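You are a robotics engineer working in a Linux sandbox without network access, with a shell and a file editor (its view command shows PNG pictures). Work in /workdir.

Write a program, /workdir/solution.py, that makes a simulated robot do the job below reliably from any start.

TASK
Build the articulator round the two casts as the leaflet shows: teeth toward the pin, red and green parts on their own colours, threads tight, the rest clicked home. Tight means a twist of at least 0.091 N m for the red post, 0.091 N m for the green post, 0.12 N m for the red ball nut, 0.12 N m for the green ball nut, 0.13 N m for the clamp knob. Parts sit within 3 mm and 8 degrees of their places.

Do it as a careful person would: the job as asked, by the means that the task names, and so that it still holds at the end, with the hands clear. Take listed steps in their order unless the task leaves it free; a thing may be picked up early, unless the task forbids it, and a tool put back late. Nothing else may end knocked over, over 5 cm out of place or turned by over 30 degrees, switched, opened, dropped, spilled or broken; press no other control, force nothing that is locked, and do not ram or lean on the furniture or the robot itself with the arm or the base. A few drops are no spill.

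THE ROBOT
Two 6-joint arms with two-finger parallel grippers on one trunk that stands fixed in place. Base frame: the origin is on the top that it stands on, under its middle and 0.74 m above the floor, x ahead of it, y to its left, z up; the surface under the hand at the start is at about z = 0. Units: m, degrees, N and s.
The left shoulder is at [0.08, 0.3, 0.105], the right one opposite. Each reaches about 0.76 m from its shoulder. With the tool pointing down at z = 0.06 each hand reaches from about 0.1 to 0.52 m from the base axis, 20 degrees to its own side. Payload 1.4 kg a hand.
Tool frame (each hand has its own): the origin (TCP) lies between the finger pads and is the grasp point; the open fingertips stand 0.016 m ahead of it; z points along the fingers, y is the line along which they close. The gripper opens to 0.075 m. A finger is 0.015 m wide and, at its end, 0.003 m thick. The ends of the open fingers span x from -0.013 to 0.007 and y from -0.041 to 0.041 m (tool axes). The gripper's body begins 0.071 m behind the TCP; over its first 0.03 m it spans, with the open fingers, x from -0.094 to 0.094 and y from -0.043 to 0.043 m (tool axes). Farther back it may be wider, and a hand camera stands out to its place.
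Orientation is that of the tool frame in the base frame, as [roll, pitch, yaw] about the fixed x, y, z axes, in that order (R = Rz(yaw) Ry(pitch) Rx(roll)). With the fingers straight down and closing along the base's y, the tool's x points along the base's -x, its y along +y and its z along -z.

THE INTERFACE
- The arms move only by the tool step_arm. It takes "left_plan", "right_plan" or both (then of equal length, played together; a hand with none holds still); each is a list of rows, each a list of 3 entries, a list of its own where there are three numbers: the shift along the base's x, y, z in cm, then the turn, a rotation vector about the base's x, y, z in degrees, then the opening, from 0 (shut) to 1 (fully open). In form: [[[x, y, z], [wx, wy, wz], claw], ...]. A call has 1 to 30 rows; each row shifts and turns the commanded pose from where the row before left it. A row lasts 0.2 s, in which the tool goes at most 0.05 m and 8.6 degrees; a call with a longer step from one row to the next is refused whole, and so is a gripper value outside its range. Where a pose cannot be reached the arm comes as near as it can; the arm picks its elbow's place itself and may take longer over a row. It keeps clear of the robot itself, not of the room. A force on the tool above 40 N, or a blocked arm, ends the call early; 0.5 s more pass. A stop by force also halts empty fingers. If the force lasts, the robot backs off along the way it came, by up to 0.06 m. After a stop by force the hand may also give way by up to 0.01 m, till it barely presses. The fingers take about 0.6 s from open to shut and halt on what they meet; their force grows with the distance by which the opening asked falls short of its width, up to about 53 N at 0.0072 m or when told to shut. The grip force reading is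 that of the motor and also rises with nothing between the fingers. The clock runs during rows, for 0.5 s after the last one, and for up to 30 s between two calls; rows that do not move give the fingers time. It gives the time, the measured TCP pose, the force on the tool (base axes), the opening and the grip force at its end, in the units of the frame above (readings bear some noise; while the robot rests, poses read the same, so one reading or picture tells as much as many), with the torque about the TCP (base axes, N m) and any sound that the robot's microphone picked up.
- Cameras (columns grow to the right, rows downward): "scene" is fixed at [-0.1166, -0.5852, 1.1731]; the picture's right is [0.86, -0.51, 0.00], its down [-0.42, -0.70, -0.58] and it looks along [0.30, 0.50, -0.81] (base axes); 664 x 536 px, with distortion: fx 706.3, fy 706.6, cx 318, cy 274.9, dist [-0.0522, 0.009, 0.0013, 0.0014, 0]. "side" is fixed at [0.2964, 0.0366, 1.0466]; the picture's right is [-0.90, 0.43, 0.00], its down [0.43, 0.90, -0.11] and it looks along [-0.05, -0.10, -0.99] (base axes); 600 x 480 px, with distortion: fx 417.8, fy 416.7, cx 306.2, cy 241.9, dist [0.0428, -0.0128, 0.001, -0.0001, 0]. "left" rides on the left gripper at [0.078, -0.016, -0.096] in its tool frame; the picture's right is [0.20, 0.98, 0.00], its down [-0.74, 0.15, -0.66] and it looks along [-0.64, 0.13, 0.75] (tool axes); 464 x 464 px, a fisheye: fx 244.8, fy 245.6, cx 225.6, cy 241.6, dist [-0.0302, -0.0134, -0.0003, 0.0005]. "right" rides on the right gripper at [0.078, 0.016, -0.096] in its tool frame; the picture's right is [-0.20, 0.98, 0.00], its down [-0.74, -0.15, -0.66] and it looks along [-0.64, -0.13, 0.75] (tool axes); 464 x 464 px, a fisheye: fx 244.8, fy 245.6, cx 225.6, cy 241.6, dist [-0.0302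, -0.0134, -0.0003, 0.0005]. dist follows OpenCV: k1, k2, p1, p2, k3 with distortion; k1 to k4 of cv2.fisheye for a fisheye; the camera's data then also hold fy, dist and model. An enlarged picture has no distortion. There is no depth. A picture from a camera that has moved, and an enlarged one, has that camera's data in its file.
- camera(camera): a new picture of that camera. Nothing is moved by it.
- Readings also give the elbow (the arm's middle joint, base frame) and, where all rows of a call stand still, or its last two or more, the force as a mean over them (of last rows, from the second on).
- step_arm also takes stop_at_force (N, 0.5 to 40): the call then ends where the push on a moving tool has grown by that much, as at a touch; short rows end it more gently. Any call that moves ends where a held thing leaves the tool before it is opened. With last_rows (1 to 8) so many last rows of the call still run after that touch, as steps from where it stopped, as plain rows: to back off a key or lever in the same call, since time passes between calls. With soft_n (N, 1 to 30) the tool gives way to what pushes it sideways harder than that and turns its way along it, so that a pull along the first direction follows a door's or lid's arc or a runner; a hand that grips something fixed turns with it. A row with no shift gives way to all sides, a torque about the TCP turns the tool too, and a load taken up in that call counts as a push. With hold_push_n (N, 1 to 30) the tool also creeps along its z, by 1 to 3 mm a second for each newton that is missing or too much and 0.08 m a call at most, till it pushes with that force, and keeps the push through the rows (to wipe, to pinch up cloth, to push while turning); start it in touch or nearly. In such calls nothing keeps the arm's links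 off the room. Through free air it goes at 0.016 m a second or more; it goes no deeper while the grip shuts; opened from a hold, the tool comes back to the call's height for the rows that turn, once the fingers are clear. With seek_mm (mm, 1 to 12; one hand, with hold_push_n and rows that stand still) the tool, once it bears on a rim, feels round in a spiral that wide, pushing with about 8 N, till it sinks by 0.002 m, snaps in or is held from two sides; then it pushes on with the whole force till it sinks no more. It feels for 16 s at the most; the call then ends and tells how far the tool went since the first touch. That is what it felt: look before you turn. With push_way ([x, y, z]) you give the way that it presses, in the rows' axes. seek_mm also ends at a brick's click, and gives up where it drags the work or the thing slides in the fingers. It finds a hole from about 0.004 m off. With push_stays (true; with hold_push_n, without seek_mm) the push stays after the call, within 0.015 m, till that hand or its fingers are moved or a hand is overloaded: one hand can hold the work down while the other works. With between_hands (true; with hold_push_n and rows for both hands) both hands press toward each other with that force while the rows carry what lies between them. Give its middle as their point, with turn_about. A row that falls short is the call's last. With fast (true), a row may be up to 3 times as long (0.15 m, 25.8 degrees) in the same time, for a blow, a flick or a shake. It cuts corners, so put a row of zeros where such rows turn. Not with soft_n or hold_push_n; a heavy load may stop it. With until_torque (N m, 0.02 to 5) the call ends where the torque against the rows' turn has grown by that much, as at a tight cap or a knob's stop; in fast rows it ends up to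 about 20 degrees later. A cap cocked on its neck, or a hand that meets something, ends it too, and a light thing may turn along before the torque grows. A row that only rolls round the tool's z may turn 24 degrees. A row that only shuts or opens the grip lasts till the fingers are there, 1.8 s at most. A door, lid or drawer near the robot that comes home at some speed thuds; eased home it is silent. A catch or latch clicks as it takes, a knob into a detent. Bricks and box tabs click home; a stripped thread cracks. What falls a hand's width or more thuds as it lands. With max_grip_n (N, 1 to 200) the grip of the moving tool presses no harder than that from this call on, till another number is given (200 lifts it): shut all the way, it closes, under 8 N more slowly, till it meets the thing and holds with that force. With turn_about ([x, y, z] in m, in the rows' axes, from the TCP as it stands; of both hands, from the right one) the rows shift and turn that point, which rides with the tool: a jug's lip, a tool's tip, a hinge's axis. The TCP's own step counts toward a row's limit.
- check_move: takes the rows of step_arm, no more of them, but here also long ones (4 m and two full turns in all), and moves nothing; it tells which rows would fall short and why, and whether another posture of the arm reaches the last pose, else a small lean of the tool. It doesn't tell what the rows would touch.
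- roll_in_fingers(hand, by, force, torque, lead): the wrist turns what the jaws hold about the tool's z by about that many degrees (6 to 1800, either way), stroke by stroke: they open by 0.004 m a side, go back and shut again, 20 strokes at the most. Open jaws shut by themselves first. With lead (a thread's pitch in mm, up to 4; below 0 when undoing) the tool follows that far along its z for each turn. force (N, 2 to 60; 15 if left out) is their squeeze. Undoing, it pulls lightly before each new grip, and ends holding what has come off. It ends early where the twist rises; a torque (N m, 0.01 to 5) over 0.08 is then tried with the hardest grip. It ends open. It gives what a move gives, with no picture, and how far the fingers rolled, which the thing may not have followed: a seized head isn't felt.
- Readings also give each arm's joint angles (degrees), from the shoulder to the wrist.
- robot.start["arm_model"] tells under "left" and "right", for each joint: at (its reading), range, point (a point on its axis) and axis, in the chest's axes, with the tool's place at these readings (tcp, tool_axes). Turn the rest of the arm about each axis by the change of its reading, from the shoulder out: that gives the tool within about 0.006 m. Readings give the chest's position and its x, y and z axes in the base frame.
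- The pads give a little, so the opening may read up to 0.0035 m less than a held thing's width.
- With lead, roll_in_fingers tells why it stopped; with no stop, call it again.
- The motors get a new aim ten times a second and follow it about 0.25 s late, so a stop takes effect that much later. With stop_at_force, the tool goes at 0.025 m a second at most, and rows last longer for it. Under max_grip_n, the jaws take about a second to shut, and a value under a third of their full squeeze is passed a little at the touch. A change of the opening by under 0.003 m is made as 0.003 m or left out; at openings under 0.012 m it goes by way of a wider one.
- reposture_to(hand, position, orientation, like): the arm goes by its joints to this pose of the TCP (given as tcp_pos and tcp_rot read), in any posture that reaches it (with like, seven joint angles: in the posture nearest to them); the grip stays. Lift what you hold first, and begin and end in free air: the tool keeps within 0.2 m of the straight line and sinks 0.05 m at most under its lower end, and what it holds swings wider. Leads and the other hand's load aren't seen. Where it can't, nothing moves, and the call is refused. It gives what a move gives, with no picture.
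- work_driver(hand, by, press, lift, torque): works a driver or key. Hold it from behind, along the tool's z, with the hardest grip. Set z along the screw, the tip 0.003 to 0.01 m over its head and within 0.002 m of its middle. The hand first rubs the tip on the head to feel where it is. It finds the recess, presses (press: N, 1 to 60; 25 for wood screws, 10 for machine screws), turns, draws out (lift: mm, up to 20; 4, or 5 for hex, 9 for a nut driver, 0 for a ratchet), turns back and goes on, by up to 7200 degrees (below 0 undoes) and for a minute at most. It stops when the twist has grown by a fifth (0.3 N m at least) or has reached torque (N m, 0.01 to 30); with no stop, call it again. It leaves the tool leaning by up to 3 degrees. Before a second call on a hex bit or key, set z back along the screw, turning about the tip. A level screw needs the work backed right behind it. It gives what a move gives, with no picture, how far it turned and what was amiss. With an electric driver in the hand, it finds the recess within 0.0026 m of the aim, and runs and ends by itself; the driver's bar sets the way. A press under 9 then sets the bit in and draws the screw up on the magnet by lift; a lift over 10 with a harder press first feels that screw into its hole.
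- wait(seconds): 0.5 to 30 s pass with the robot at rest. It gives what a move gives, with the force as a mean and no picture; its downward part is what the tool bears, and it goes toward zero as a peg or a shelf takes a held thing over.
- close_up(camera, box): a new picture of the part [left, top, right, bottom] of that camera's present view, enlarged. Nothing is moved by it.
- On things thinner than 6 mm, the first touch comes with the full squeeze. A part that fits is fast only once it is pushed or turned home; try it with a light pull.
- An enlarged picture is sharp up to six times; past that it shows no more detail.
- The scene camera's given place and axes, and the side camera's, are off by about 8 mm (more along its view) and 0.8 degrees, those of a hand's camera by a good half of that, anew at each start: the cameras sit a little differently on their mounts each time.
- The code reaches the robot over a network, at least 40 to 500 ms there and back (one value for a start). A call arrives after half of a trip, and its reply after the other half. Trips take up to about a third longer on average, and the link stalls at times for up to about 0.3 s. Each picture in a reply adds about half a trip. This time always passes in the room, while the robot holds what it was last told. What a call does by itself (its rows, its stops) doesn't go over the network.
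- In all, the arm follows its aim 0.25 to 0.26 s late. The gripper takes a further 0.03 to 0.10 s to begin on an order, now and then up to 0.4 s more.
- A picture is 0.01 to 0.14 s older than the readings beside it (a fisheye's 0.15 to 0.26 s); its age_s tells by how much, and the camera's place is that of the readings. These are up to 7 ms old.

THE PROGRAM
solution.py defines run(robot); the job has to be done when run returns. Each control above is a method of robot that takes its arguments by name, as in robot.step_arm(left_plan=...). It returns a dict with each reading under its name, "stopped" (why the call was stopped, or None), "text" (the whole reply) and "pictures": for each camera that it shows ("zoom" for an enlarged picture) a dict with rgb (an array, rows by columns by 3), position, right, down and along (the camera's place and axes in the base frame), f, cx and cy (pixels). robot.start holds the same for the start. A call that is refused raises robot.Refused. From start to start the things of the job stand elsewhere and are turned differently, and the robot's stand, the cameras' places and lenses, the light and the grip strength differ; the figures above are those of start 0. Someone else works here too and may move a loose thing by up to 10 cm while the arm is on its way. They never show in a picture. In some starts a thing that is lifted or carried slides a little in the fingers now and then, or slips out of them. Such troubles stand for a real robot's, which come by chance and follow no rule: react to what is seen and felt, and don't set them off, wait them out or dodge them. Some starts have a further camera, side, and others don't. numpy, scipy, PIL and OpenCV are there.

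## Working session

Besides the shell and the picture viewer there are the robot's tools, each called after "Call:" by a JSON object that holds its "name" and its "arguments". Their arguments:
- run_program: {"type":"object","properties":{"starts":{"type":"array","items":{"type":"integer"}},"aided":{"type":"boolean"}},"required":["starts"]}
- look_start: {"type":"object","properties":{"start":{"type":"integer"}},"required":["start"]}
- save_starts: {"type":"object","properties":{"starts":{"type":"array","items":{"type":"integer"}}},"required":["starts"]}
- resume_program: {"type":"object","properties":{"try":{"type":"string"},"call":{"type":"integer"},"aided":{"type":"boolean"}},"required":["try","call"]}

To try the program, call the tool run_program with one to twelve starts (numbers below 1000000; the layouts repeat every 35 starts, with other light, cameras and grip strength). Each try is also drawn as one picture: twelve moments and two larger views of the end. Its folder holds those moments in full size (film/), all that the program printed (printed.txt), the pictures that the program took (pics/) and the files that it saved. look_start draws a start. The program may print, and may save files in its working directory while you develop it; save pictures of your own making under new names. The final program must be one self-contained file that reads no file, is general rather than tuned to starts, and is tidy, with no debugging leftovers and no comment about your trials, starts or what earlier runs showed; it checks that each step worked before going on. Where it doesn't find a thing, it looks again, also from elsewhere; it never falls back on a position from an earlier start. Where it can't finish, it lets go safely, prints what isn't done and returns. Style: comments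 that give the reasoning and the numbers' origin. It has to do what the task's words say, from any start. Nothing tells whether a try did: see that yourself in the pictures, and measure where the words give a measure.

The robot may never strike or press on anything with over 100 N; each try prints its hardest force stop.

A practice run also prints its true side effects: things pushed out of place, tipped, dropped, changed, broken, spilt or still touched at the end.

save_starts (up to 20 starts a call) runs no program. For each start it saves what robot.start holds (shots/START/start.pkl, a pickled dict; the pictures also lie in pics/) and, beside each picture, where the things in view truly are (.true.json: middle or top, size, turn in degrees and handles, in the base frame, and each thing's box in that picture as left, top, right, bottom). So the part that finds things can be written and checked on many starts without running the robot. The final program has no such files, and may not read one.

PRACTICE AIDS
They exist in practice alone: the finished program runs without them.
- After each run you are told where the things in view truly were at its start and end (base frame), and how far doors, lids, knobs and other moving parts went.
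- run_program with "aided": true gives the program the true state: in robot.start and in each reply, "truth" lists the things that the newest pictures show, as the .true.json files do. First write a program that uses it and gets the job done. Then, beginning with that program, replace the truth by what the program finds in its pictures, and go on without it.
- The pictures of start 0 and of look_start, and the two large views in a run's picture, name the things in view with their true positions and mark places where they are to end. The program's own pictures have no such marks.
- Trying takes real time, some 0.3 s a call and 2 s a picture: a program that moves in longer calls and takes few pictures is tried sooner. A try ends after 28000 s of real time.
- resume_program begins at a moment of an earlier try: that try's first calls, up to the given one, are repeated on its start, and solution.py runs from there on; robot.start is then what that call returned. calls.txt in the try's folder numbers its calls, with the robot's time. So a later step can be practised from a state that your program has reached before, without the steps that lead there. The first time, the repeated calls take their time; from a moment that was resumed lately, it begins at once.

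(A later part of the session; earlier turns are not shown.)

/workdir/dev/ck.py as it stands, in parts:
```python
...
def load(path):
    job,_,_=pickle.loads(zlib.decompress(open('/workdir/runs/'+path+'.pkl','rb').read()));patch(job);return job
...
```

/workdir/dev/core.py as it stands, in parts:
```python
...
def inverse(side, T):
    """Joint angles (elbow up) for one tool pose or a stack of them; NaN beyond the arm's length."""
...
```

```bash
cd /workdir; cat src/36_belief* src/74_fit*
```

```text
# ======================================================================================
# What is believed about the arms, the cameras and the parts: one extended Kalman filter. The
# readings are off by degrees, so every picture of a part also calibrates the arm that took it.
# A twist is (speed at the base origin, turn), so that a point p moves by speed + turn x p.
# ======================================================================================

def skew(v):
    return np.array([[0, -v[2], v[1]], [v[2], 0, -v[0]], [-v[1], v[0], 0]])


def twist_from_step(T):
    """Turns a step of pose T, as nudged() takes it, into a twist."""
    matrix = np.eye(6)
    matrix[:3, 3:] = skew(T[:3, 3])
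    return matrix


class Node:
    """A pose within its parent's."""

    def __init__(self, value, parent=None):
        self.value, self.parent = value, parent

    @property
    def T(self):
        return self.value if self.parent is None else self.parent.T @ self.value

    def changed(self, value, step):
        return nudged(value, step)

    def twists(self):
        """The twist that each of its own unknowns gives it."""
        outer = np.eye(3) if self.parent is None else self.parent.T[:3, :3]
        return twist_from_step(self.T) @ np.kron(np.eye(2), outer)


class Body(Node):
    def __init__(self, shape, value, parent=None):
        super().__init__(value, parent)
        self.shape = shape


class Wrist(Node):
    """The true tool pose of an arm. Its unknowns are six joint offsets, six amounts of play, and
    how far joints 2 to 4 sag under the arm's weight (radians per N m)."""

    # The offsets are the task's "2 to 6 degrees"; play and sag were measured against a fixed part.
    PLAY = np.array([0.16, 0.1, 0.12, 0.1, 0.1, 0.16]) * DEG
    SPREAD = np.r_[np.array([1.2, 1.2, 1.5, 2.0, 1.5, 3.0]) * DEG, PLAY, np.array([0.1, 0.25, 0.4]) * DEG]
    USUAL_TORQUES = (7.0, 4.7, 0.0)                     # over the middle of the bench

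    def __init__(self, side, reading):
        super().__init__(np.r_[np.zeros(12), np.array([0.05, 0.3, 0.3]) * DEG])
        self.side, self.reading = side, reading
        self.cache = None, None, None

    def error(self, reading):
        """True joint angles less the read ones."""
        error = self.value[:6] + self.value[6:12]
        error[1:4] += self.value[12:] * (weight_torques(reading) - self.USUAL_TORQUES)
        return error

    @property
    def q(self):
        return self.reading + self.error(self.reading)

    @property
    def T(self):
        if self.cache[0] is not self.value or self.cache[1] is not self.reading:
            self.cache = self.value, self.reading, forward(self.side, self.q)
        return self.cache[2]

    def changed(self, value, step):
        return value + step

    def twists(self):
        joints = twist_from_step(self.T) @ jacobian(self.side, self.q)
        return np.c_[joints, joints, joints[:, 1:4] * (weight_torques(self.reading) - self.USUAL_TORQUES)]


class Belief:
    """Evidence is first proposed, which moves the nodes, and then either accepted or rejected."""

    def __init__(self):
        self.slots, self.covariance = {}, np.zeros((0, 0))
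        self.before = self.step = self.after = None

    def add(self, node, spread):
        """Takes a node in, or forgets all that was known of it; spread are standard deviations."""
        if node not in self.slots:
            count = len(self.covariance)
            self.slots[node] = slice(count, count + len(spread))
            self.covariance = np.pad(self.covariance, (0, len(spread)))
        self.covariance[self.slots[node]] = self.covariance[:, self.slots[node]] = 0
        self.loosen(node, spread)

    def loosen(self, node, spread):
        spread = np.asarray(spread, float)
        self.covariance[self.slots[node], self.slots[node]] += np.diag(spread ** 2) if spread.ndim == 1 else spread

    def twists(self, node):
        """The twist that each unknown gives a node."""
        matrix = np.zeros((6, len(self.covariance)))
        while node is not None:
            if node in self.slots:
                matrix[:, self.slots[node]] = node.twists()
            node = node.parent
        return matrix

    def doubt(self, node, against=None, point=None):
        """Covariance of the shift (at point) and turn of a node as seen from another."""
        rows = np.linalg.inv(twist_from_step(node.T if point is None else pose(point))) @ (
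            self.twists(node) - self.twists(against))
        return rows @ self.covariance @ rows.T

    def hand_over(self, node, parent):
        """Gives a node another parent, leaving it where it is."""
        relative, T = self.twists(node) - self.twists(parent), node.T
        node.parent, node.value = parent, T if parent is None else inv(parent.T) @ T
        change = np.eye(len(self.covariance))
        change[self.slots[node]] = np.linalg.solve(node.twists(), relative)
        self.covariance = change @ self.covariance @ change.T

    def move_arm(self, wrist, reading):
        """A joint that has turned by a degree or so has taken up its play anew."""
        kept = np.exp(-np.abs(reading - wrist.reading) / (1.0 * DEG) - 0.03)
        scale = np.ones(len(self.covariance))
        scale[self.slots[wrist]][6:12] = kept
        self.covariance *= np.outer(scale, scale)
        drift = 0.15 * DEG * np.sqrt(np.abs(reading - wrist.reading))   # for all that this model leaves out
        self.loosen(wrist, np.r_[drift, wrist.PLAY * np.sqrt(1 - kept ** 2), np.zeros(3)])
        wrist.value, wrist.reading = wrist.value * scale[self.slots[wrist]], reading

    def propose(self, evidence):
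        """One Gauss-Newton step. Each item of evidence holds the rows that make a measured quantity
        of the unknowns, its information matrix, and that matrix times what the quantity lacks."""
        count = len(self.covariance)
        if self.before is None:
            self.before, self.step = {node: node.value for node in self.slots}, np.zeros(count)
        information, pull = np.zeros((count, count)), np.zeros(count)
        for rows, weight, lack in evidence:
            information += rows.T @ weight @ rows
            pull += rows.T @ lack
        used = np.flatnonzero(information.any(0))
        information, reach = information[np.ix_(used, used)], self.covariance[:, used]
        gain = reach @ np.linalg.inv(np.eye(len(used)) + information @ reach[used])
        self.step = gain @ (pull[used] + information @ self.step[used])
        self.after = gain @ information, reach
        for node, slot in self.slots.items():
            if self.step[slot].any() or node.value is not self.before[node]:
                node.value = node.changed(self.before[node], self.step[slot])

    def surprise(self):
        """By how many standard deviations the proposal moves the unknown that it moves most."""
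        return np.abs(self.step / np.sqrt(np.diag(self.covariance) + 1e-14)).max()

    def accept(self):
        covariance = self.covariance - self.after[0] @ self.after[1].T
        self.covariance, self.before = (covariance + covariance.T) / 2, None

    def reject(self):
        for node, value in (self.before or {}).items():
            node.value = value
        self.before = None

    def state(self, node, point, direction, lack, spread, against=None):
        """Accepts as known that a point of a node lies farther along a direction by lack."""
        row = np.r_[direction, np.cross(point, direction)] @ (self.twists(node) - self.twists(against))
        self.propose([(row[None], np.array([[spread ** -2.0]]), np.array([lack * spread ** -2.0]))])
        self.accept()



# ======================================================================================
# Fitting parts to the articulator. A peg's chamfer forgives 1.3 mm, and one camera is less sure than
# that along its line of sight, so the idle hand watches from the side.
# ======================================================================================

SEATED = 2.6 * MM                                       # the task allows 3 mm
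CLICK_FORCES = 6 * np.arange(1, 7)                      # N: the task's push fits take up to about 25
PITCH = 1 * MM                                          # a post takes four turns for its 4 mm
PAD_FRICTION = 0.46                                     # from the torque at which a gripped post slips
RUNNING_GRIP = 14                                       # N: twice what turns a free thread without slip
SLIPPING_TWIST = 0.5                                    # N m: a firm grip gives way here, and spares the thread
IDLE_TWIST, TWIST_MARGIN = 0.2, 0.08                    # N m: the most that friction feigns, and twice its noise
FIRM_STROKE = 40 * DEG


def seat_of(part):
    return part.on.T @ inv(part.on.seat) @ part.seat


def height_of(part):
    return part.T[2, 3] - seat_of(part)[2, 3]


def off_centre(part):
    return np.linalg.norm((part.T - seat_of(part))[:2, 3])


def on_pegs(part):
    return (part.on.home and off_centre(part) < 2.5 * MM and part.T[2, 2] > 0.98
            and -3 * MM < height_of(part) < part.stages[-1] - 1 * MM)


def turns_left(part):
    return part.thread / PITCH * 2 * math.pi - part.turned


class Fitter(Hands):
    def see_seat(self, part, *cameras):
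        """Looks at a part and at the articulator round its seat. Tells how often each was found."""
        self.bench.start_afresh()
        self.belief.loosen(part, 0.6 * SLIDE if isinstance(part.parent, Wrist) else np.repeat([1.5 * MM, 1 * DEG], 3))
        found = []
        for camera in cameras:
            seat = seat_of(part)[:3, 3]
            points = np.vstack([apply(part.T, part.shape.hull).clip(seat - 0.07, seat + 0.07),
                                part.T[:3, 3] + square_around(0.025), seat + square_around(0.035) - 0.02 * Z])
            found.append(self.see(camera, [self.bench.assembly([part]), [part]], points))
        return np.sum(found, 0)[::-1]

    def see_mounted(self, arm, part):
        self.bench.start_afresh()
        self.bench.settle(part, height_of(part))
        points = np.vstack([apply(part.T, part.shape.hull), seat_of(part)[:3, 3] + square_around(0.03)])
        return self.see(arm.camera, [self.bench.assembly([part]) + [part]], points)[0]

    def see_articulator(self, camera, screw=None):
        """A wide look, for when the camera has just come or the frame may have been pushed, or have been
        dragged clockwise round a screw. Tells whether it was found."""
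        bench, frame = self.bench, self.bench.frame
        before, pivot = frame.value, (screw or frame).T[:3, 3]

        def share_at(turn):
            frame.value = pose(pivot, rot(Z * turn * DEG)) @ shifted(before, -pivot)
            found, count = fit(self.belief, view, bench.assembly(), bench.bodies(), rounds=2).sum(0)
            self.belief.reject()
            return found / (count + 5) - 0.001 * abs(turn)
        for attempt in range(1 if screw else 0, 3):
            bench.allow_for_nudge(frame)
            view = bench.look(camera, np.vstack([apply(part.T, part.shape.hull) for part in bench.assembly()]), 0.015)
            if view is None:
                break
            least = FOUND + 0.02 if attempt else SURE
            if attempt:
                share_at(max((0, 6, -6, -12, -18, -24, -30)[:7 if screw else 4], key=share_at))
            if (bench.observe(view, bench.assembly(), least, rounds=2) or 0) >= least:
                return True
            frame.value = before
            if attempt:
                bench.doubt_camera(camera)
        return False

    def need_articulator(self, *cameras):
        """No hand goes down to the articulator, and nothing is judged by it, unless it has been seen."""
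        if not any(self.see_articulator(camera) for camera in cameras):
            self.bench.frame.score = 0.0
            raise Setback("the articulator is not where it was")

    def witnesses(self, arm, part, drop=0.0):
        """Brings the other hand to watch a part, out of the way of this one as it goes down by drop and
        up again. Returns the cameras that there are to watch with."""
        other, sight = arm.partner, unit(part.T[:3, 3] - arm.camera.T[:3, 3])
        later = [inverse_leaning(arm.side, shifted(arm.wrist.T, Z * rise)) for rise in (-drop, -drop / 2, 0, 0.04)]
        later = np.vstack([spheres(q) for q in later if not np.isnan(q).any() for spheres in (arm.spheres, arm.ends)])
        for twisted in (False, False, True, True):
            path = plan_viewpoint(self.bench, other, part, sight, later, twisted)
            if path is None:
                continue
            self.go(other, path)
            other.relax()
            if self.see_articulator(other.camera) and self.see_seat(part, other.camera).all():
                return [other.camera, arm.camera]
            other.shunned.append(other.wrist.q)
        return [other.camera, arm.camera, *self.bench.fixed]

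    def mate(self, move, part):
        """Brings a held part down over its pegs as far as it goes, and leaves it there. Returns the cameras."""
        arm = move.arm

        def goal(height, offset=0.0):
            return shifted(twin_near(part, seat_of(part), move.place @ part.value), Z * height + offset) @ inv(part.value)

        def watch():
            if not self.see_seat(part, *cameras)[1]:
                self.need_articulator(*cameras)
        # A guide pin that has been taken up again is still in its sleeve.
        entered = off_centre(part) < 0.012 and 0 < height_of(part) < part.travel - 0.02
        if not entered:
            self.travel(arm, inverse_leaning(arm.side, goal(part.travel + 0.025)))
            self.see_load(arm)
            self.need_articulator(arm.camera, *self.bench.fixed)
            self.descend(arm, goal(part.travel + 0.012))
        cameras = self.witnesses(arm, part, height_of(part))
        watch()
        clicks, part.offered = arm.clicks, True
        for stage in part.stages[int(entered):]:
            # Twice where the pictures say, and then round about that place.
            for offset in at_height(np.vstack([np.zeros((2, 2)), circle(1.3 * MM, 5)]), 0):
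                angle = self.close_in(arm, lambda: goal(stage, offset), part.value[:3, 3], watch, 0.45 * MM,
                                      0.0 if part.spins == ROUND else 0.7 * part.shape.radius)
                foot = part.T[:3, 3]
                arm.sink(angle - min(stage - part.thread, 7 * MM) / arm.point_jacobian(foot)[2, 1], arm.bias_for(foot, -3 * Z))
                self.check_load(arm)
                watch()
                if arm.clicks > clicks or height_of(part) < stage - 1.5 * MM:
                    break
                self.rise(arm, 0.008)
                self.see_load(arm)
            else:
                raise Setback(f"the {part.name} does not go on")
        if part.stages[-1] > 0.03:
            self.lower_plumb(arm, part, goal, watch)
        elif part.stages[-1] - part.thread > 10 * MM:
            self.go(arm, arm.line_to(goal(part.thread)), speed=0.004, push=(part.T[:3, 3], -2 * Z))
        if not (part.thread or part.loose) and arm.wrist.T[2, 2] < -math.cos(20 * DEG):
            self.press(arm, part.T[:3, 3], CLICK_FORCES[:4], clicks)    # any harder, and it slides in the fingers
        arm.ease_off()
        self.let_go(arm, self.bench.frame)
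        self.withdraw(arm, part)
        part.clicked = arm.clicks > clicks
        return cameras

    def lower_plumb(self, arm, part, goal, watch):
        """The guide pin can lean by 4 degrees in its sleeve, and its point skids if it is pressed on the
        table. So it goes down in steps, till it is seen to hang true just over the table."""
        for height in [0.06, 0.035] + [0.014, 0.003] * 4:
            if height < height_of(part) or height == 0.014:
                self.go(arm, arm.line_to(goal(height)), speed=0.006)
                watch()
            if height == 0.003 and off_centre(part) < 1.8 * MM:
                return

    @staticmethod
    def press(arm, point, forces, clicks):
        """Pushes straight down at a point, harder and harder till more than so many clicks have been heard."""
        start, second = arm.wrist.reading, np.eye(6)[1]
        for force in forces:
            aim = np.where(second, arm.wrist.reading + arm.lag(second), start + arm.resting_lead())
            aim += arm.bias_for(point, -force * Z)
            if arm.clicks > clicks or not arm.send([(aim + inverse(arm.side, arm.aim)) / 2, aim, aim]):
                break

    def check_seat(self, arm, part, highest, cameras=None):
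        """Makes sure that a part sits on its pegs, no higher than that over its seat. If it does not seem
        to, it is looked at from elsewhere too before it counts as lying loose."""
        for attempt in range(4):
            if attempt == 2 or cameras is None:
                cameras = self.witnesses(arm, part)
            seen, framed = self.see_seat(part, *cameras)
            if seen and framed and on_pegs(part) and height_of(part) < highest:
                return self.bench.settle(part, max(height_of(part), 0))
            if not framed:
                self.need_articulator(*cameras)
            self.belief.loosen(part, np.repeat([3 * MM, 6 * DEG], 3))
        self.belief.hand_over(part, None)
        raise Setback(f"the {part.name} does not sit on its pegs")

    def push_home(self, part):
        """Presses on top of a part with the shut fingers. Returns the arm."""
        arm, push = plan_push(self.bench, part)
        push = inv(seat_of(part)) @ part.T @ push
        arm.opening = 0.0
        self.travel(arm, self.above(arm, part, seat_of(part) @ push))
        self.need_articulator(arm.camera, *self.bench.fixed)
        angle = self.close_in(arm, lambda: seat_of(part) @ push, TIP, lambda: self.see_mounted(arm, part), 0.8 * MM, 0.0)
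        clicks, tip = arm.clicks, apply(arm.wrist.T, TIP)
        arm.sink(angle - 2 * MM / arm.point_jacobian(tip)[2, 1], arm.bias_for(tip, -3 * Z))
        self.press(arm, apply(arm.wrist.T, TIP), CLICK_FORCES, clicks)
        arm.ease_off()
        part.clicked = arm.clicks > clicks
        self.withdraw(arm, part)
        return arm

    def stroke(self, arm, part, width, angle, push=0, limit=None):
        """Turns a part clockwise with one grip. A firm stroke also pushes, which keeps the frame from
        turning along, and reads the twist till it has twice been over a limit. Returns these readings."""
        opening, axis, twists = arm.opening, seat_of(part)[:3, 3], []
        arm.set_grip(0, max_grip_n=SLIPPING_TWIST / (PAD_FRICTION * width) if push else RUNNING_GRIP)
        if abs(arm.width - width) > PAD_GIVE:
            arm.set_grip(opening)
            raise Setback(f"the fingers have missed the {part.name}")
        turns = np.linspace(0, angle, 2 + int(angle / (5.1 * DEG)))
        tools = pose(axis - np.outer(turns / (2 * math.pi), Z * PITCH), rot(np.outer(-turns, Z))) @ shifted(arm.wrist.T, -axis)
        path = inverse(arm.side, tools)
        last = max(1, np.cumprod(arm.room(path) > -1 * DEG).sum() - 1)
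        if push:
            for last in range(1, last + 1):
                arm.follow(path[last - 1:last + 1], speed=0.012, push=(axis, -push * Z))
                # The torque that is reported takes in the friction of the big joints, and the wind-up of
                # joint 6 takes in any sideways push; their mean is good to 0.04 N m.
                wind_up = (arm.lead() - arm.bias_for(axis, -push * Z))[5]
                twists.append((arm.torque[2] + STIFFNESS[5] * wind_up) / 2)
                if np.greater(twists, limit).sum() == 2:
                    break
        else:
            arm.follow(path[:last + 1], push=(axis, 0 * Z))
        part.turned += turns[last] + difference(tools[last], arm.wrist.T)[5]
        arm.ease_off()
        arm.set_grip(opening)
        self.bench.settle(part, max(turns_left(part), 0) / (2 * math.pi) * PITCH)
        return np.sort(twists)

    def tighten(self, part):
        """Screws a part down in strokes: a light grip runs it nearly home by the count of its turns, and a
        firm one goes on till the twist has risen by more than the task asks in two strokes on end."""
        frame = self.bench.frame
        arm, width, tools = plan_strokes(self.bench, part, seat_of(part))
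        sweep = shifted(tools, -seat_of(part)[:3, 3])
        # With the fingers in the arm's plane, the friction of joints 2 and 3 does not show as a twist.
        middle = np.abs(inverse(arm.side, tools[:max(1, len(tools) - 8)])[:, 5] + FIRM_STROKE / 2).argmin()

        def tool(number):
            return shifted(sweep[number], seat_of(part)[:3, 3] + Z * max(turns_left(part), 0) / (2 * math.pi) * PITCH)

        def swing_to(number):
            """Goes round the part with open fingers, and looks to set them right again. A fast swing may
            sag by 5 mm, so it is made higher, or a fingertip would catch on what lies under the part."""
            path = inverse(arm.side, shifted(tool(slice(None)), Z * 4.5 * MM))
            now = np.abs(path[:, 5] - arm.wrist.q[5]).argmin()
            self.go(arm, path[np.linspace(now, number, 2 + abs(number - now)).round().astype(int)], speed=0.12, fast=True)
            self.see_mounted(arm, part)
            align(number)

        def align(number):
            """Set too low, the fingers would grip what lies under the part as well."""
            for _ in range(4):
                here = apply(arm.wrist.T, TIP)
                step = apply(tool(number), TIP) - here
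                if np.linalg.norm(step[:2]) > 0.012:
                    raise Setback(f"the fingers are no longer round the {part.name}")
                if np.linalg.norm(step[:2]) < 1.5 * MM and -2.5 * MM < step[2] < 1.5 * MM:
                    return
                arm.creep(arm.fine_turns(here, step + 0.5 * MM * Z, 0) * (1, 1, 1, 1, 1, 0))
        arm.opening = float(opening_for(width + SWEEP_PLAY))
        self.travel(arm, self.above(arm, part, tool(middle)))
        self.need_articulator(arm.camera, *self.bench.fixed)
        arm.creep(self.close_in(arm, lambda: tool(middle), TIP, lambda: self.see_mounted(arm, part), 1 * MM, 0.0) * np.eye(6)[1])
        align(middle)
        push, hard = 12, 0
        idle = min(np.median(self.stroke(arm, part, width, FIRM_STROKE, push, 2 * IDLE_TWIST)), IDLE_TWIST)
        for _ in range(60):
            if turns_left(part) > 30 * DEG:
                swing_to(0)
                self.stroke(arm, part, width, min(turns_left(part) - 20 * DEG, (len(sweep) - 1) * 5 * DEG))
        for _ in range(20):                             # two whole turns, in case the light grip has slipped
            swing_to(middle)
            heading, enough = yaw_of(frame.T), idle + part.twist + TWIST_MARGIN
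            twists = self.stroke(arm, part, width, FIRM_STROKE, push, enough)
            if twists[-1] > enough - TWIST_MARGIN:
                self.see_articulator(arm.camera, part)
            # Where the frame turns along the thread is at its end, and only a harder push gives more twist.
            dragged = wrapped(heading - yaw_of(frame.T)) > 8 * DEG
            push = min(push + 4 * dragged, 20)
            hard = hard + 1 if twists[-2:][0] > enough - 0.7 * TWIST_MARGIN * dragged else 0
            if hard == 2:
                self.withdraw(arm, part)
                frame.score *= self.see_articulator(arm.camera, part)
                return
        raise Setback(f"the {part.name} does not get tight")
```

```bash
cd /workdir; cat src/70_hands* src/80_job*; tail -32 runs/038_start40/calls.txt | cut -c1-400
```

```text
# ======================================================================================
# Handling parts. Every touch is aimed by a picture that shows the hand and the part together.
# ======================================================================================

STANDOFF = 0.035                                        # from where a part or a seat is first looked at
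PAD_GIVE = 4.5 * MM                                     # the task allows the pads 3.5 mm
# A held part may slide, mostly along the pads and round the line of closing (tool axes).
SLIDE = np.array([2 * MM, 0.3 * MM, 2 * MM, 0.6 * DEG, 4 * DEG, 0.6 * DEG])


def twin_near(part, T, like):
    """Of the poses that look the same as T, the one that is nearest to another."""
    turn, step = yaw_of(inv(T) @ like), 2 * math.pi / part.spins
    return T @ pose(rotation=rot(Z * (turn if part.spins == ROUND else round(turn / step) * step)))


def top_of(part):
    return apply(part.T, part.shape.hull)[:, 2].max()


class Hands:
    def __init__(self, bench):
        self.bench, self.belief = bench, bench.belief

    def check_load(self, arm):
        part = arm.load
        if part is not None and arm.width < arm.held_width - PAD_GIVE:
            self.let_go(arm)
            part.score = 0.0
            raise Setback(f"the {part.name} is not in the fingers")

    def go(self, arm, path, **options):
        done = arm.follow(path, **options)
        self.check_load(arm)
        if not done:
            reached = np.linalg.norm(path - arm.wrist.q, axis=1).argmin()
            arm.shunned.append(path[min(reached + 4, len(path) - 1)])
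            raise Setback("the arm was stopped")

    def rise(self, arm, height):
        self.go(arm, arm.line_to(shifted(arm.wrist.T, Z * height)), speed=0.012)

    def descend(self, arm, T):
        """Lines the tool up over a pose before it goes down to it."""
        over = shifted(T, Z * max(arm.wrist.T[2, 3] - T[2, 3], 0))
        if np.linalg.norm(difference(over, arm.wrist.T)[:2]) > 4 * MM and over[2, 3] > T[2, 3] + 3 * MM:
            self.go(arm, arm.line_to(over), speed=0.008)
        self.go(arm, arm.line_to(T), speed=0.008)

    def park(self, arm):
        if np.abs(arm.wrist.q - arm.parking).max() > 6 * DEG:
            self.go(arm, plan_route(self.bench, arm, arm.parking))

    def travel(self, arm, q):
        if not arm.room(q) > -2 * DEG:
            raise Setback("the arm does not reach")
        self.park(arm.partner)
        self.go(arm, plan_route(self.bench, arm, q))

    @staticmethod
    def above(arm, part, T):
        """The posture straight above a tool pose in which the fingertips are clear of a part."""
        return inverse_leaning(arm.side, shifted(T, Z * max(top_of(part) + 0.012 - apply(T, TIP)[2], STANDOFF)))

    def see(self, camera, groups, points, margin=0.012, least=FOUND):
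        """Fits each group to a new picture of the points. Tells for each whether it was found."""
        view = self.bench.look(camera, points, margin)
        # The fingers' width vouches for a held part, so less of its edges will do.
        shares = [0.7 * least if isinstance(group[0].parent, Wrist) else least for group in groups]
        return [view is not None and (self.bench.observe(view, group, share) or 0) >= share
                for group, share in zip(groups, shares)]

    def see_part(self, arm, part, least=FOUND):
        doubt = math.sqrt(np.trace(self.belief.doubt(part, arm.camera)[:3, :3]))
        return self.see(arm.camera, [[part]], apply(part.T, part.shape.hull), 0.008 + 2 * doubt, least)[0]

    @staticmethod
    def need_part(part, seen):
        if not seen:
            part.score = 0.0
            part.duds.append(part.T[:3, 3])
            raise Setback(f"the {part.name} is not where it was")

    def see_load(self, arm):
        for scale in (1, 3):
            self.belief.loosen(arm.load, scale * SLIDE)
            if self.see_part(arm, arm.load):
                return
        raise Setback(f"the {arm.load.name} cannot be made out in the fingers")

    def close_in(self, arm, goal, point, watch, tolerance, radius):
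        """Stops just above the tool pose goal(), and sets the other joints so that joint 2 alone will bring
        a point (tool axes) and all within a radius of it there. Returns the angle for joint 2."""
        self.descend(arm, shifted(goal(), Z * SHORT))
        for tries_left in range(4, -1, -1):
            watch()
            here, there = apply(arm.wrist.T, point), apply(goal(), point)
            turns = arm.fine_turns(here, there - here, difference(goal(), arm.wrist.T)[5])
            others = turns * (1, 0, 1, 1, 1, 1)
            step = arm.point_jacobian(here) @ others
            if not tries_left or np.linalg.norm(step[:2]) + abs(step[5]) * radius < tolerance:
                break
            if np.linalg.norm(step[:3]) > 6 * MM:
                self.descend(arm, shifted(goal(), Z * SHORT))
            else:
                if here[2] + min(step[2], 0) - there[2] < 1.5 * MM:
                    others[1] = turns[1] + SHORT / arm.point_jacobian(here)[2, 1]
                arm.creep(others)
        return turns[1]

    def approach(self, move, part):
        """Goes above a part and looks at it. Tells whether the move that was planned still suits."""
        arm, before = move.arm, part.T
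        arm.opening = float(opening_for(move.width))
        self.travel(arm, self.above(arm, part, part.T @ move.take))
        self.bench.allow_for_nudge(part)
        # The few edges of a small part are more easily matched by chance.
        self.need_part(part, self.see_part(arm, part, FOUND + 0.06 * part.small))
        self.bench.reconsider(arm.camera, part)
        self.bench.rest_on_support(part)
        if part.spins == ROUND:                         # pictures tell nothing of its spin
            part.value = twin_near(part, part.T, before)
        step = difference(part.T @ move.take, before @ move.take)
        return np.linalg.norm(step[:3]) < 7 * MM and np.linalg.norm(step[3:]) < 8 * DEG

    def pick(self, move, part):
        arm, seen = move.arm, [part.score >= SURE]
        angle = self.close_in(arm, lambda: part.T @ move.take, TIP, lambda: seen.append(self.see_part(arm, part)), 0.9 * MM, 0.01)
        self.need_part(part, any(seen))
        arm.creep(angle * np.eye(6)[1])
        arm.set_grip(0, max_grip_n=200)
        arm.load, arm.held_width, part.turned, part.cramped = part, move.width, 0.0, 0
        self.belief.hand_over(part, arm.wrist)
        # Closing centres the part and squares it to the pads; it hardly moves it along them.
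        self.belief.loosen(part, [1 * MM, 3 * MM, 0.7 * MM, 2 * DEG, 1.5 * DEG, 2 * DEG])
        self.check_load(arm)
        if arm.width > move.width + 3 * MM:
            self.let_go(arm)
            raise Setback(f"the fingers have not closed on the {part.name}")
        if part.spins == ROUND:
            site, line = apply(part.T, part.shape.middle * Z), arm.wrist.T[:3, 1]
            self.belief.state(part, site, line, (arm.wrist.T[:3, 3] - site) @ line, 0.7 * MM, arm.wrist)
        self.rise(arm, DRAW + 5 * MM)
        self.see_load(arm)

    def let_go(self, arm, parent=None):
        part, arm.load = arm.load, None
        arm.set_grip(opening_for(arm.held_width))
        self.belief.hand_over(part, parent)
        self.belief.loosen(part, np.repeat([1.5 * MM, 2 * DEG], 3))

    def withdraw(self, arm, part):
        self.rise(arm, max(top_of(part) + 0.012 - apply(arm.wrist.T, TIP)[2], 0.03))

    def set_down(self, move, part):
        arm, place = move.arm, move.place @ inv(move.take)
        self.travel(arm, inverse_leaning(arm.side, shifted(move.place, Z * STANDOFF)))
        self.belief.loosen(part, SLIDE)
        self.see_part(arm, part)
        self.descend(arm, shifted(twin_near(part, place, part.T) @ inv(part.value), Z * SHORT))
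        corners, tips = apply(part.T, part.shape.hull), placed(arm.wrist.T, finger_spheres(arm.width))
        drop = min(corners[:, 2].min(), (tips[:, 2] - tips[:, 3]).min()) + 1 * MM
        arm.sink(-drop / arm.point_jacobian(corners.mean(0))[2, 1])
        arm.relax()
        self.let_go(arm)
        self.withdraw(arm, part)
        self.belief.loosen(part, np.repeat([4 * MM, 5 * DEG], 3))
        if not self.see_part(arm, part):
            part.score = 0.0
            raise Setback(f"the {part.name} has not stayed where it was put")
        self.bench.rest_on_support(part)


# ======================================================================================
# The job.
# ======================================================================================

ATTEMPTS = 10


def vantage(arm, point):
    """A posture high over the bench, from which the hand's camera looks down at a point."""
    way = point - ARM_BASE[arm.side]
    return drawn_up((math.atan2(way[1], way[0]), 0, 0, 0, 0, 0), np.interp(np.hypot(*way[:2]), (0.2, 0.45), (-32, 15)), 83)


class Job(Fitter):
    def __init__(self, robot):
        super().__init__(Bench(robot))
        self.move = None                                # the one that was begun last

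    def look_over(self, camera, tile, parts=None, thorough=False):
        view = self.bench.look(camera, np.vstack([tile + square_around(TILE - 0.01), tile + 0.1 * Z]))
        if view is not None:
            self.bench.recheck(view)
            self.bench.search(view, tile, parts or self.bench.missing(), thorough)

    def survey(self):
        bench = self.bench
        for arm in bench.arms:
            tips = [(FINGER_FRONT * MM, way * (arm.width / 2 + out), z) for way in (-1, 1)
                    for out, z in ((0, 0.016), (0.016, -0.035))]
            self.see(arm.camera, [arm.fingers], apply(arm.wrist.T, tips))
            arm.follow(joint_line(arm.wrist.q, drawn_up(arm.wrist.q, 15, 83), arm.parking))
        tiles = sorted(TILES, key=lambda tile: np.hypot(1.5 * (tile[0] - 0.3), tile[1]))
        for camera in bench.fixed[::-1]:
            bench.glimpse(camera)
            for tile in tiles:
                if camera.sees(tile):
                    self.look_over(camera, tile)
        for arm in bench.arms:
            own = [tile for tile in TILES if tile[1] * ARM_BASE[arm.side][1] > 0
                   and np.linalg.norm((tile - ARM_BASE[arm.side])[:2]) > 0.12]
            for tile in sorted(own, key=lambda tile: -vantage(arm, tile)[0] * ARM_BASE[arm.side][1]):
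                arm.follow(joint_line(arm.wrist.q, vantage(arm, tile)))
                self.look_over(arm.camera, tile)
                bench.glimpse(arm.camera)
            arm.follow(joint_line(arm.wrist.q, arm.parking))
        bench.turn_rack()
        bench.room.carve(bench.located())
        for part in bench.located():
            part.score *= not bench.room.on_leaflet(part.T)
        bench.frame.home = True

    def find(self, part):
        """Seeks a part that is not where it was: nearby first, and in its usual ways of lying first."""
        bench = self.bench
        near = part.T[:3, 3] * (1, 1, 0)
        tiles = [near] + sorted(TILES, key=lambda tile: np.linalg.norm(tile - near))
        for count, thorough in ((5, False), (7, True), (len(tiles), False), (len(tiles), True)):
            for tile in tiles[:count]:
                arm = bench.arms[int(tile[1] < 0)]
                if np.linalg.norm((tile - ARM_BASE[arm.side])[:2]) < 0.15:
                    arm = arm.partner
                self.travel(arm, vantage(arm, tile))
                for camera in [arm.camera, *bench.fixed]:
                    if part.score < SURE and camera.sees(tile):
                        self.look_over(camera, tile, [part], thorough)
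                if part.score >= SURE:
                    break
            # Once two finds have come to nothing, a poor match will only do if the whole bench has no better.
            if part.score >= (LIKELY if thorough and (count == len(tiles) or len(part.duds) < 2) else SURE):
                bench.reconsider(arm.camera, part)
                return bench.room.forget([part])
        raise Setback(f"the {part.name} is nowhere to be seen")

    def find_articulator(self):
        """What has been built so far hides the lower frame, so it is sought as one thing."""
        bench, shape = self.bench, Shape()
        for part in bench.assembly():
            shape.include(part.shape, part.seat[:3, 3])
        whole = Part("articulator", shape.finish(), BLUE, (0, 0, 0))
        whole.value = bench.frame.value
        self.find(whole)
        bench.frame.value, bench.frame.score = whole.value, whole.score
        self.belief.add(bench.frame, free_spread(whole.T, 5 * MM, 0.5 * MM))
        bench.room.forget(bench.assembly())

    def find_at_seat(self, part):
        """A part that was lost over its seat may well have dropped into place."""
        bench, part.offered = self.bench, False
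        arm = bench.arms[int(bench.frame.T[1, 3] < 0)]
        self.travel(arm, vantage(arm, part.on.T[:3, 3]))
        self.need_articulator(arm.camera, *bench.fixed)
        for camera in [arm.camera, *bench.fixed]:
            seat = shifted(seat_of(part), Z * part.thread)
            view = bench.look(camera, apply(seat, part.shape.hull), 0.015)
            score, T = trial(view, part, seat, bench.bodies([part])) if view else (0.0, seat)
            if score > LIKELY and np.linalg.norm((T - seat)[:2, 3]) < 5 * MM:
                part.score = score
                return bench.settle(part, part.thread)

    def carry(self, part, seat):
        """Picks a part up, and sets it down again unless the hold suits its seat. Tells whether a hold is
        possible at all."""
        move = plan_move(self.bench, part, seat)
        if move is not None:
            self.move = move
            if self.approach(move, part):
                self.pick(move, part)
                if not move.final:
                    self.set_down(move, part)
        return move is not None

    def fetch(self, part, early=False):
        """Gets a part into a hold that suits its seat, first clearing away what lies on or against it.
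        If it is early for that, the part is only seen to lie where it can be taken later."""
        bench = self.bench
        for _ in range(12):
            if part.score < LIKELY:
                self.find(part)
            if early and not gets_hemmed_in(bench, part):
                return
            riders = bench.touching(bench.frame, -3 * MM * Z, 0) + bench.touching(part, -3 * MM * Z, 0)
            if (any(self.carry(other, None) for other in riders if other is not part)
                    or self.carry(part, None if early else seat_of(part))):
                if self.move.arm.load is part:
                    return
            elif part.cramped < 2 or not any(self.carry(other, None) for other in bench.touching(part, 0, 0.03)):
                if part.cramped == 3:
                    part.score *= early                 # perhaps it does not lie as it seemed to
                    part.duds.append(part.T[:3, 3])
                    raise Setback(f"no hand can take the {part.name}")
                part.cramped += 1
                bench.room.give_way(part.T[:3, 3])
        raise Setback(f"the {part.name} cannot be brought into a hold that suits")

    def make_room(self):
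        """Moves parts that lie close to the lower frame while the hands can still reach across it."""
        for part in self.bench.parts[3:]:
            if part.score >= LIKELY and np.linalg.norm((part.T - self.bench.frame.T)[:2, 3]) < 0.25:
                try:
                    self.fetch(part, early=True)
                except Exception:                       # it is tried again when its turn has come
                    self.finish()
        self.finish()

    def install(self, part):
        bench, cameras = self.bench, None
        if bench.frame.score < LIKELY:
            self.find_articulator()
        if part.offered and part.score < LIKELY:
            self.find_at_seat(part)
        if part.parent is not bench.frame:
            if not isinstance(part.parent, Wrist):
                self.fetch(part)
            cameras = self.mate(self.move, part)
        arm = self.move.arm
        # A click is proof enough, and so is a part that the fingers have felt at its seat in two strokes.
        if not (part.clicked or part.turned > 1.5 * FIRM_STROKE):
            self.check_seat(arm, part, SEATED if part.loose else part.travel, cameras)
        self.park(arm.partner)
        if part.thread:
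            self.tighten(part)
        elif not part.loose:
            for _ in range(2):
                arm = arm if part.clicked else self.push_home(part)
            if not part.clicked:                        # if it is down, it has been clicked home unheard
                self.check_seat(arm, part, 1.5 * MM)
                self.park(arm.partner)
        bench.settle(part)
        part.home = True

    def clear_hands(self, keep=None):
        """Gets the hands away from whatever they are at, and empties them of all but one part."""
        bench = self.bench
        for arm in bench.arms:
            arm.relax()
            if arm.load is not None and on_pegs(arm.load):
                self.let_go(arm, bench.frame)
            # Whatever the fingers are round, or have put a part into, straight up is the way out.
            for _ in range(3):
                if bench.moving_clearances(arm, arm.wrist.q[None])[0, 0] < 0.012:
                    with contextlib.suppress(Setback):
                        self.rise(arm, 0.025)
        for arm in sorted(bench.arms, key=lambda arm: bool(self.move and arm is self.move.arm)):
            if arm.load not in (None, keep):
                self.set_down(plan_putting_down(bench, arm), arm.load)
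            if arm.load is None:
                self.park(arm)

    def persist(self, part):
        for arm in self.bench.arms:
            arm.shunned.clear()
        for attempt in range(ATTEMPTS):
            try:
                if attempt:
                    self.clear_hands(keep=part if attempt % 2 and self.move and self.move.final else None)
                return self.install(part)
            except Exception as setback:                # also a refused call, or a fit that has no solution
                print(f"{part.name}, attempt {attempt + 1}: {setback}")
                self.belief.reject()
                for arm in self.bench.arms:             # so that it is done in another way the next time
                    if np.abs(arm.wrist.q - arm.parking).max() > 20 * DEG:
                        arm.shunned.append(arm.wrist.q)
        raise Setback(f"the {part.name} could not be fitted")

    def finish(self):
        for _ in range(4):
            self.belief.reject()
                return self.clear_hands()


def run(robot):
    job = Job(robot)
    try:
        job.survey()
        job.make_room()
        for part in job.bench.parts[1:]:
            job.persist(part)
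    except Exception as setback:
        print("Given up:", setback)
    job.finish()
    left = [part.name for part in job.bench.parts[1:] if not part.home]
    print("Not done: " + ", ".join(left) if left else "The articulator is built.")
590 833.7 s close_up
591 835.1 s step_arm
592 837.0 s step_arm
593 837.2 s close_up
594 838.5 s step_arm
595 839.6 s step_arm
596 840.8 s step_arm
597 841.9 s step_arm
598 842.9 s step_arm
599 843.1 s close_up
600 844.4 s step_arm
601 845.5 s step_arm
602 846.4 s step_arm
603 846.6 s close_up
604 847.9 s step_arm
605 848.8 s step_arm
606 849.9 s step_arm
607 851.9 s step_arm
608 852.1 s close_up
609 858.9 s step_arm
610 859.1 s close_up
611 859.4 s close_up
612 861.0 s step_arm
613 862.0 s step_arm
614 862.9 s step_arm
615 863.8 s step_arm
616 864.7 s step_arm
617 865.6 s step_arm
618 866.7 s step_arm
619 867.6 s step_arm
620 868.5 s step_arm
621 869.5 s step_arm
```

```bash
cd /workdir/dev; cat ck.py; python3 - <<'E'
from ck import *
import numpy as np
job=load('038_start40/ck_fail')
for a in job.bench.arms:
    r=a.reply
    print(a.side, r[a.side+'_joint angles'], r[a.side+'_tcp_pos'], r[a.side+'_tcp_rot'], a.wrist.reading/DEG, inverse(a.side,a.aim)/DEG, a.wrist.value[:6]/DEG)
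job=load('038_start40/ck_04')
for a in job.bench.arms:
    print(a.side, a.wrist.value[:6]/DEG, a.wrist.value[12:]/DEG)
print(job.bench.frame.T)
E
```

```text
from har import *
np.set_printoptions(precision=2,suppress=True,linewidth=190)
def load(path):
    job,_,_=pickle.loads(zlib.decompress(open('/workdir/runs/'+path+'.pkl','rb').read()));patch(job);return job
if G['robot'] is None and not os.getcwd().startswith('/workdir/runs'): Arm.would_pass=lambda *a:True
left [-94.3, 4.3, 0.0, 63.6, 78.8, 91.3, 4.0] [0.0335, 0.6387, 0.2913] [-178.7, 33.4, -80.9] [94.34  4.28 63.6  78.72 -1.32 -3.97] [94.26  4.07 63.14 79.26 -0.86 -3.95] [ 0.31  0.56 -0.41  0.54  0.62  3.74]
right [42.5, 67.6, 0.0, 15.6, 84.9, 46.1, 107.1] [0.365, 0.177, 0.1357] [-179.8, -45.2, 120.2] [ 42.49    nan    nan    nan -43.95 107.  ] [ 42.91  67.97  17.02  84.07 -43.1  107.95] [ 0.12  0.5  -0.44 -0.34  0.07  0.17]
left [ 0.33  0.53 -0.37  0.5   0.63  3.79] [0.   0.23 0.45]
right [ 0.47  0.73 -0.22 -0.38  0.18  0.18] [0.01 0.24 0.22]
[[-0.01  1.    0.01  0.31]
 [-1.   -0.01 -0.    0.13]
 [-0.   -0.01  1.   -0.  ]
 [ 0.    0.    0.    1.  ]]
```

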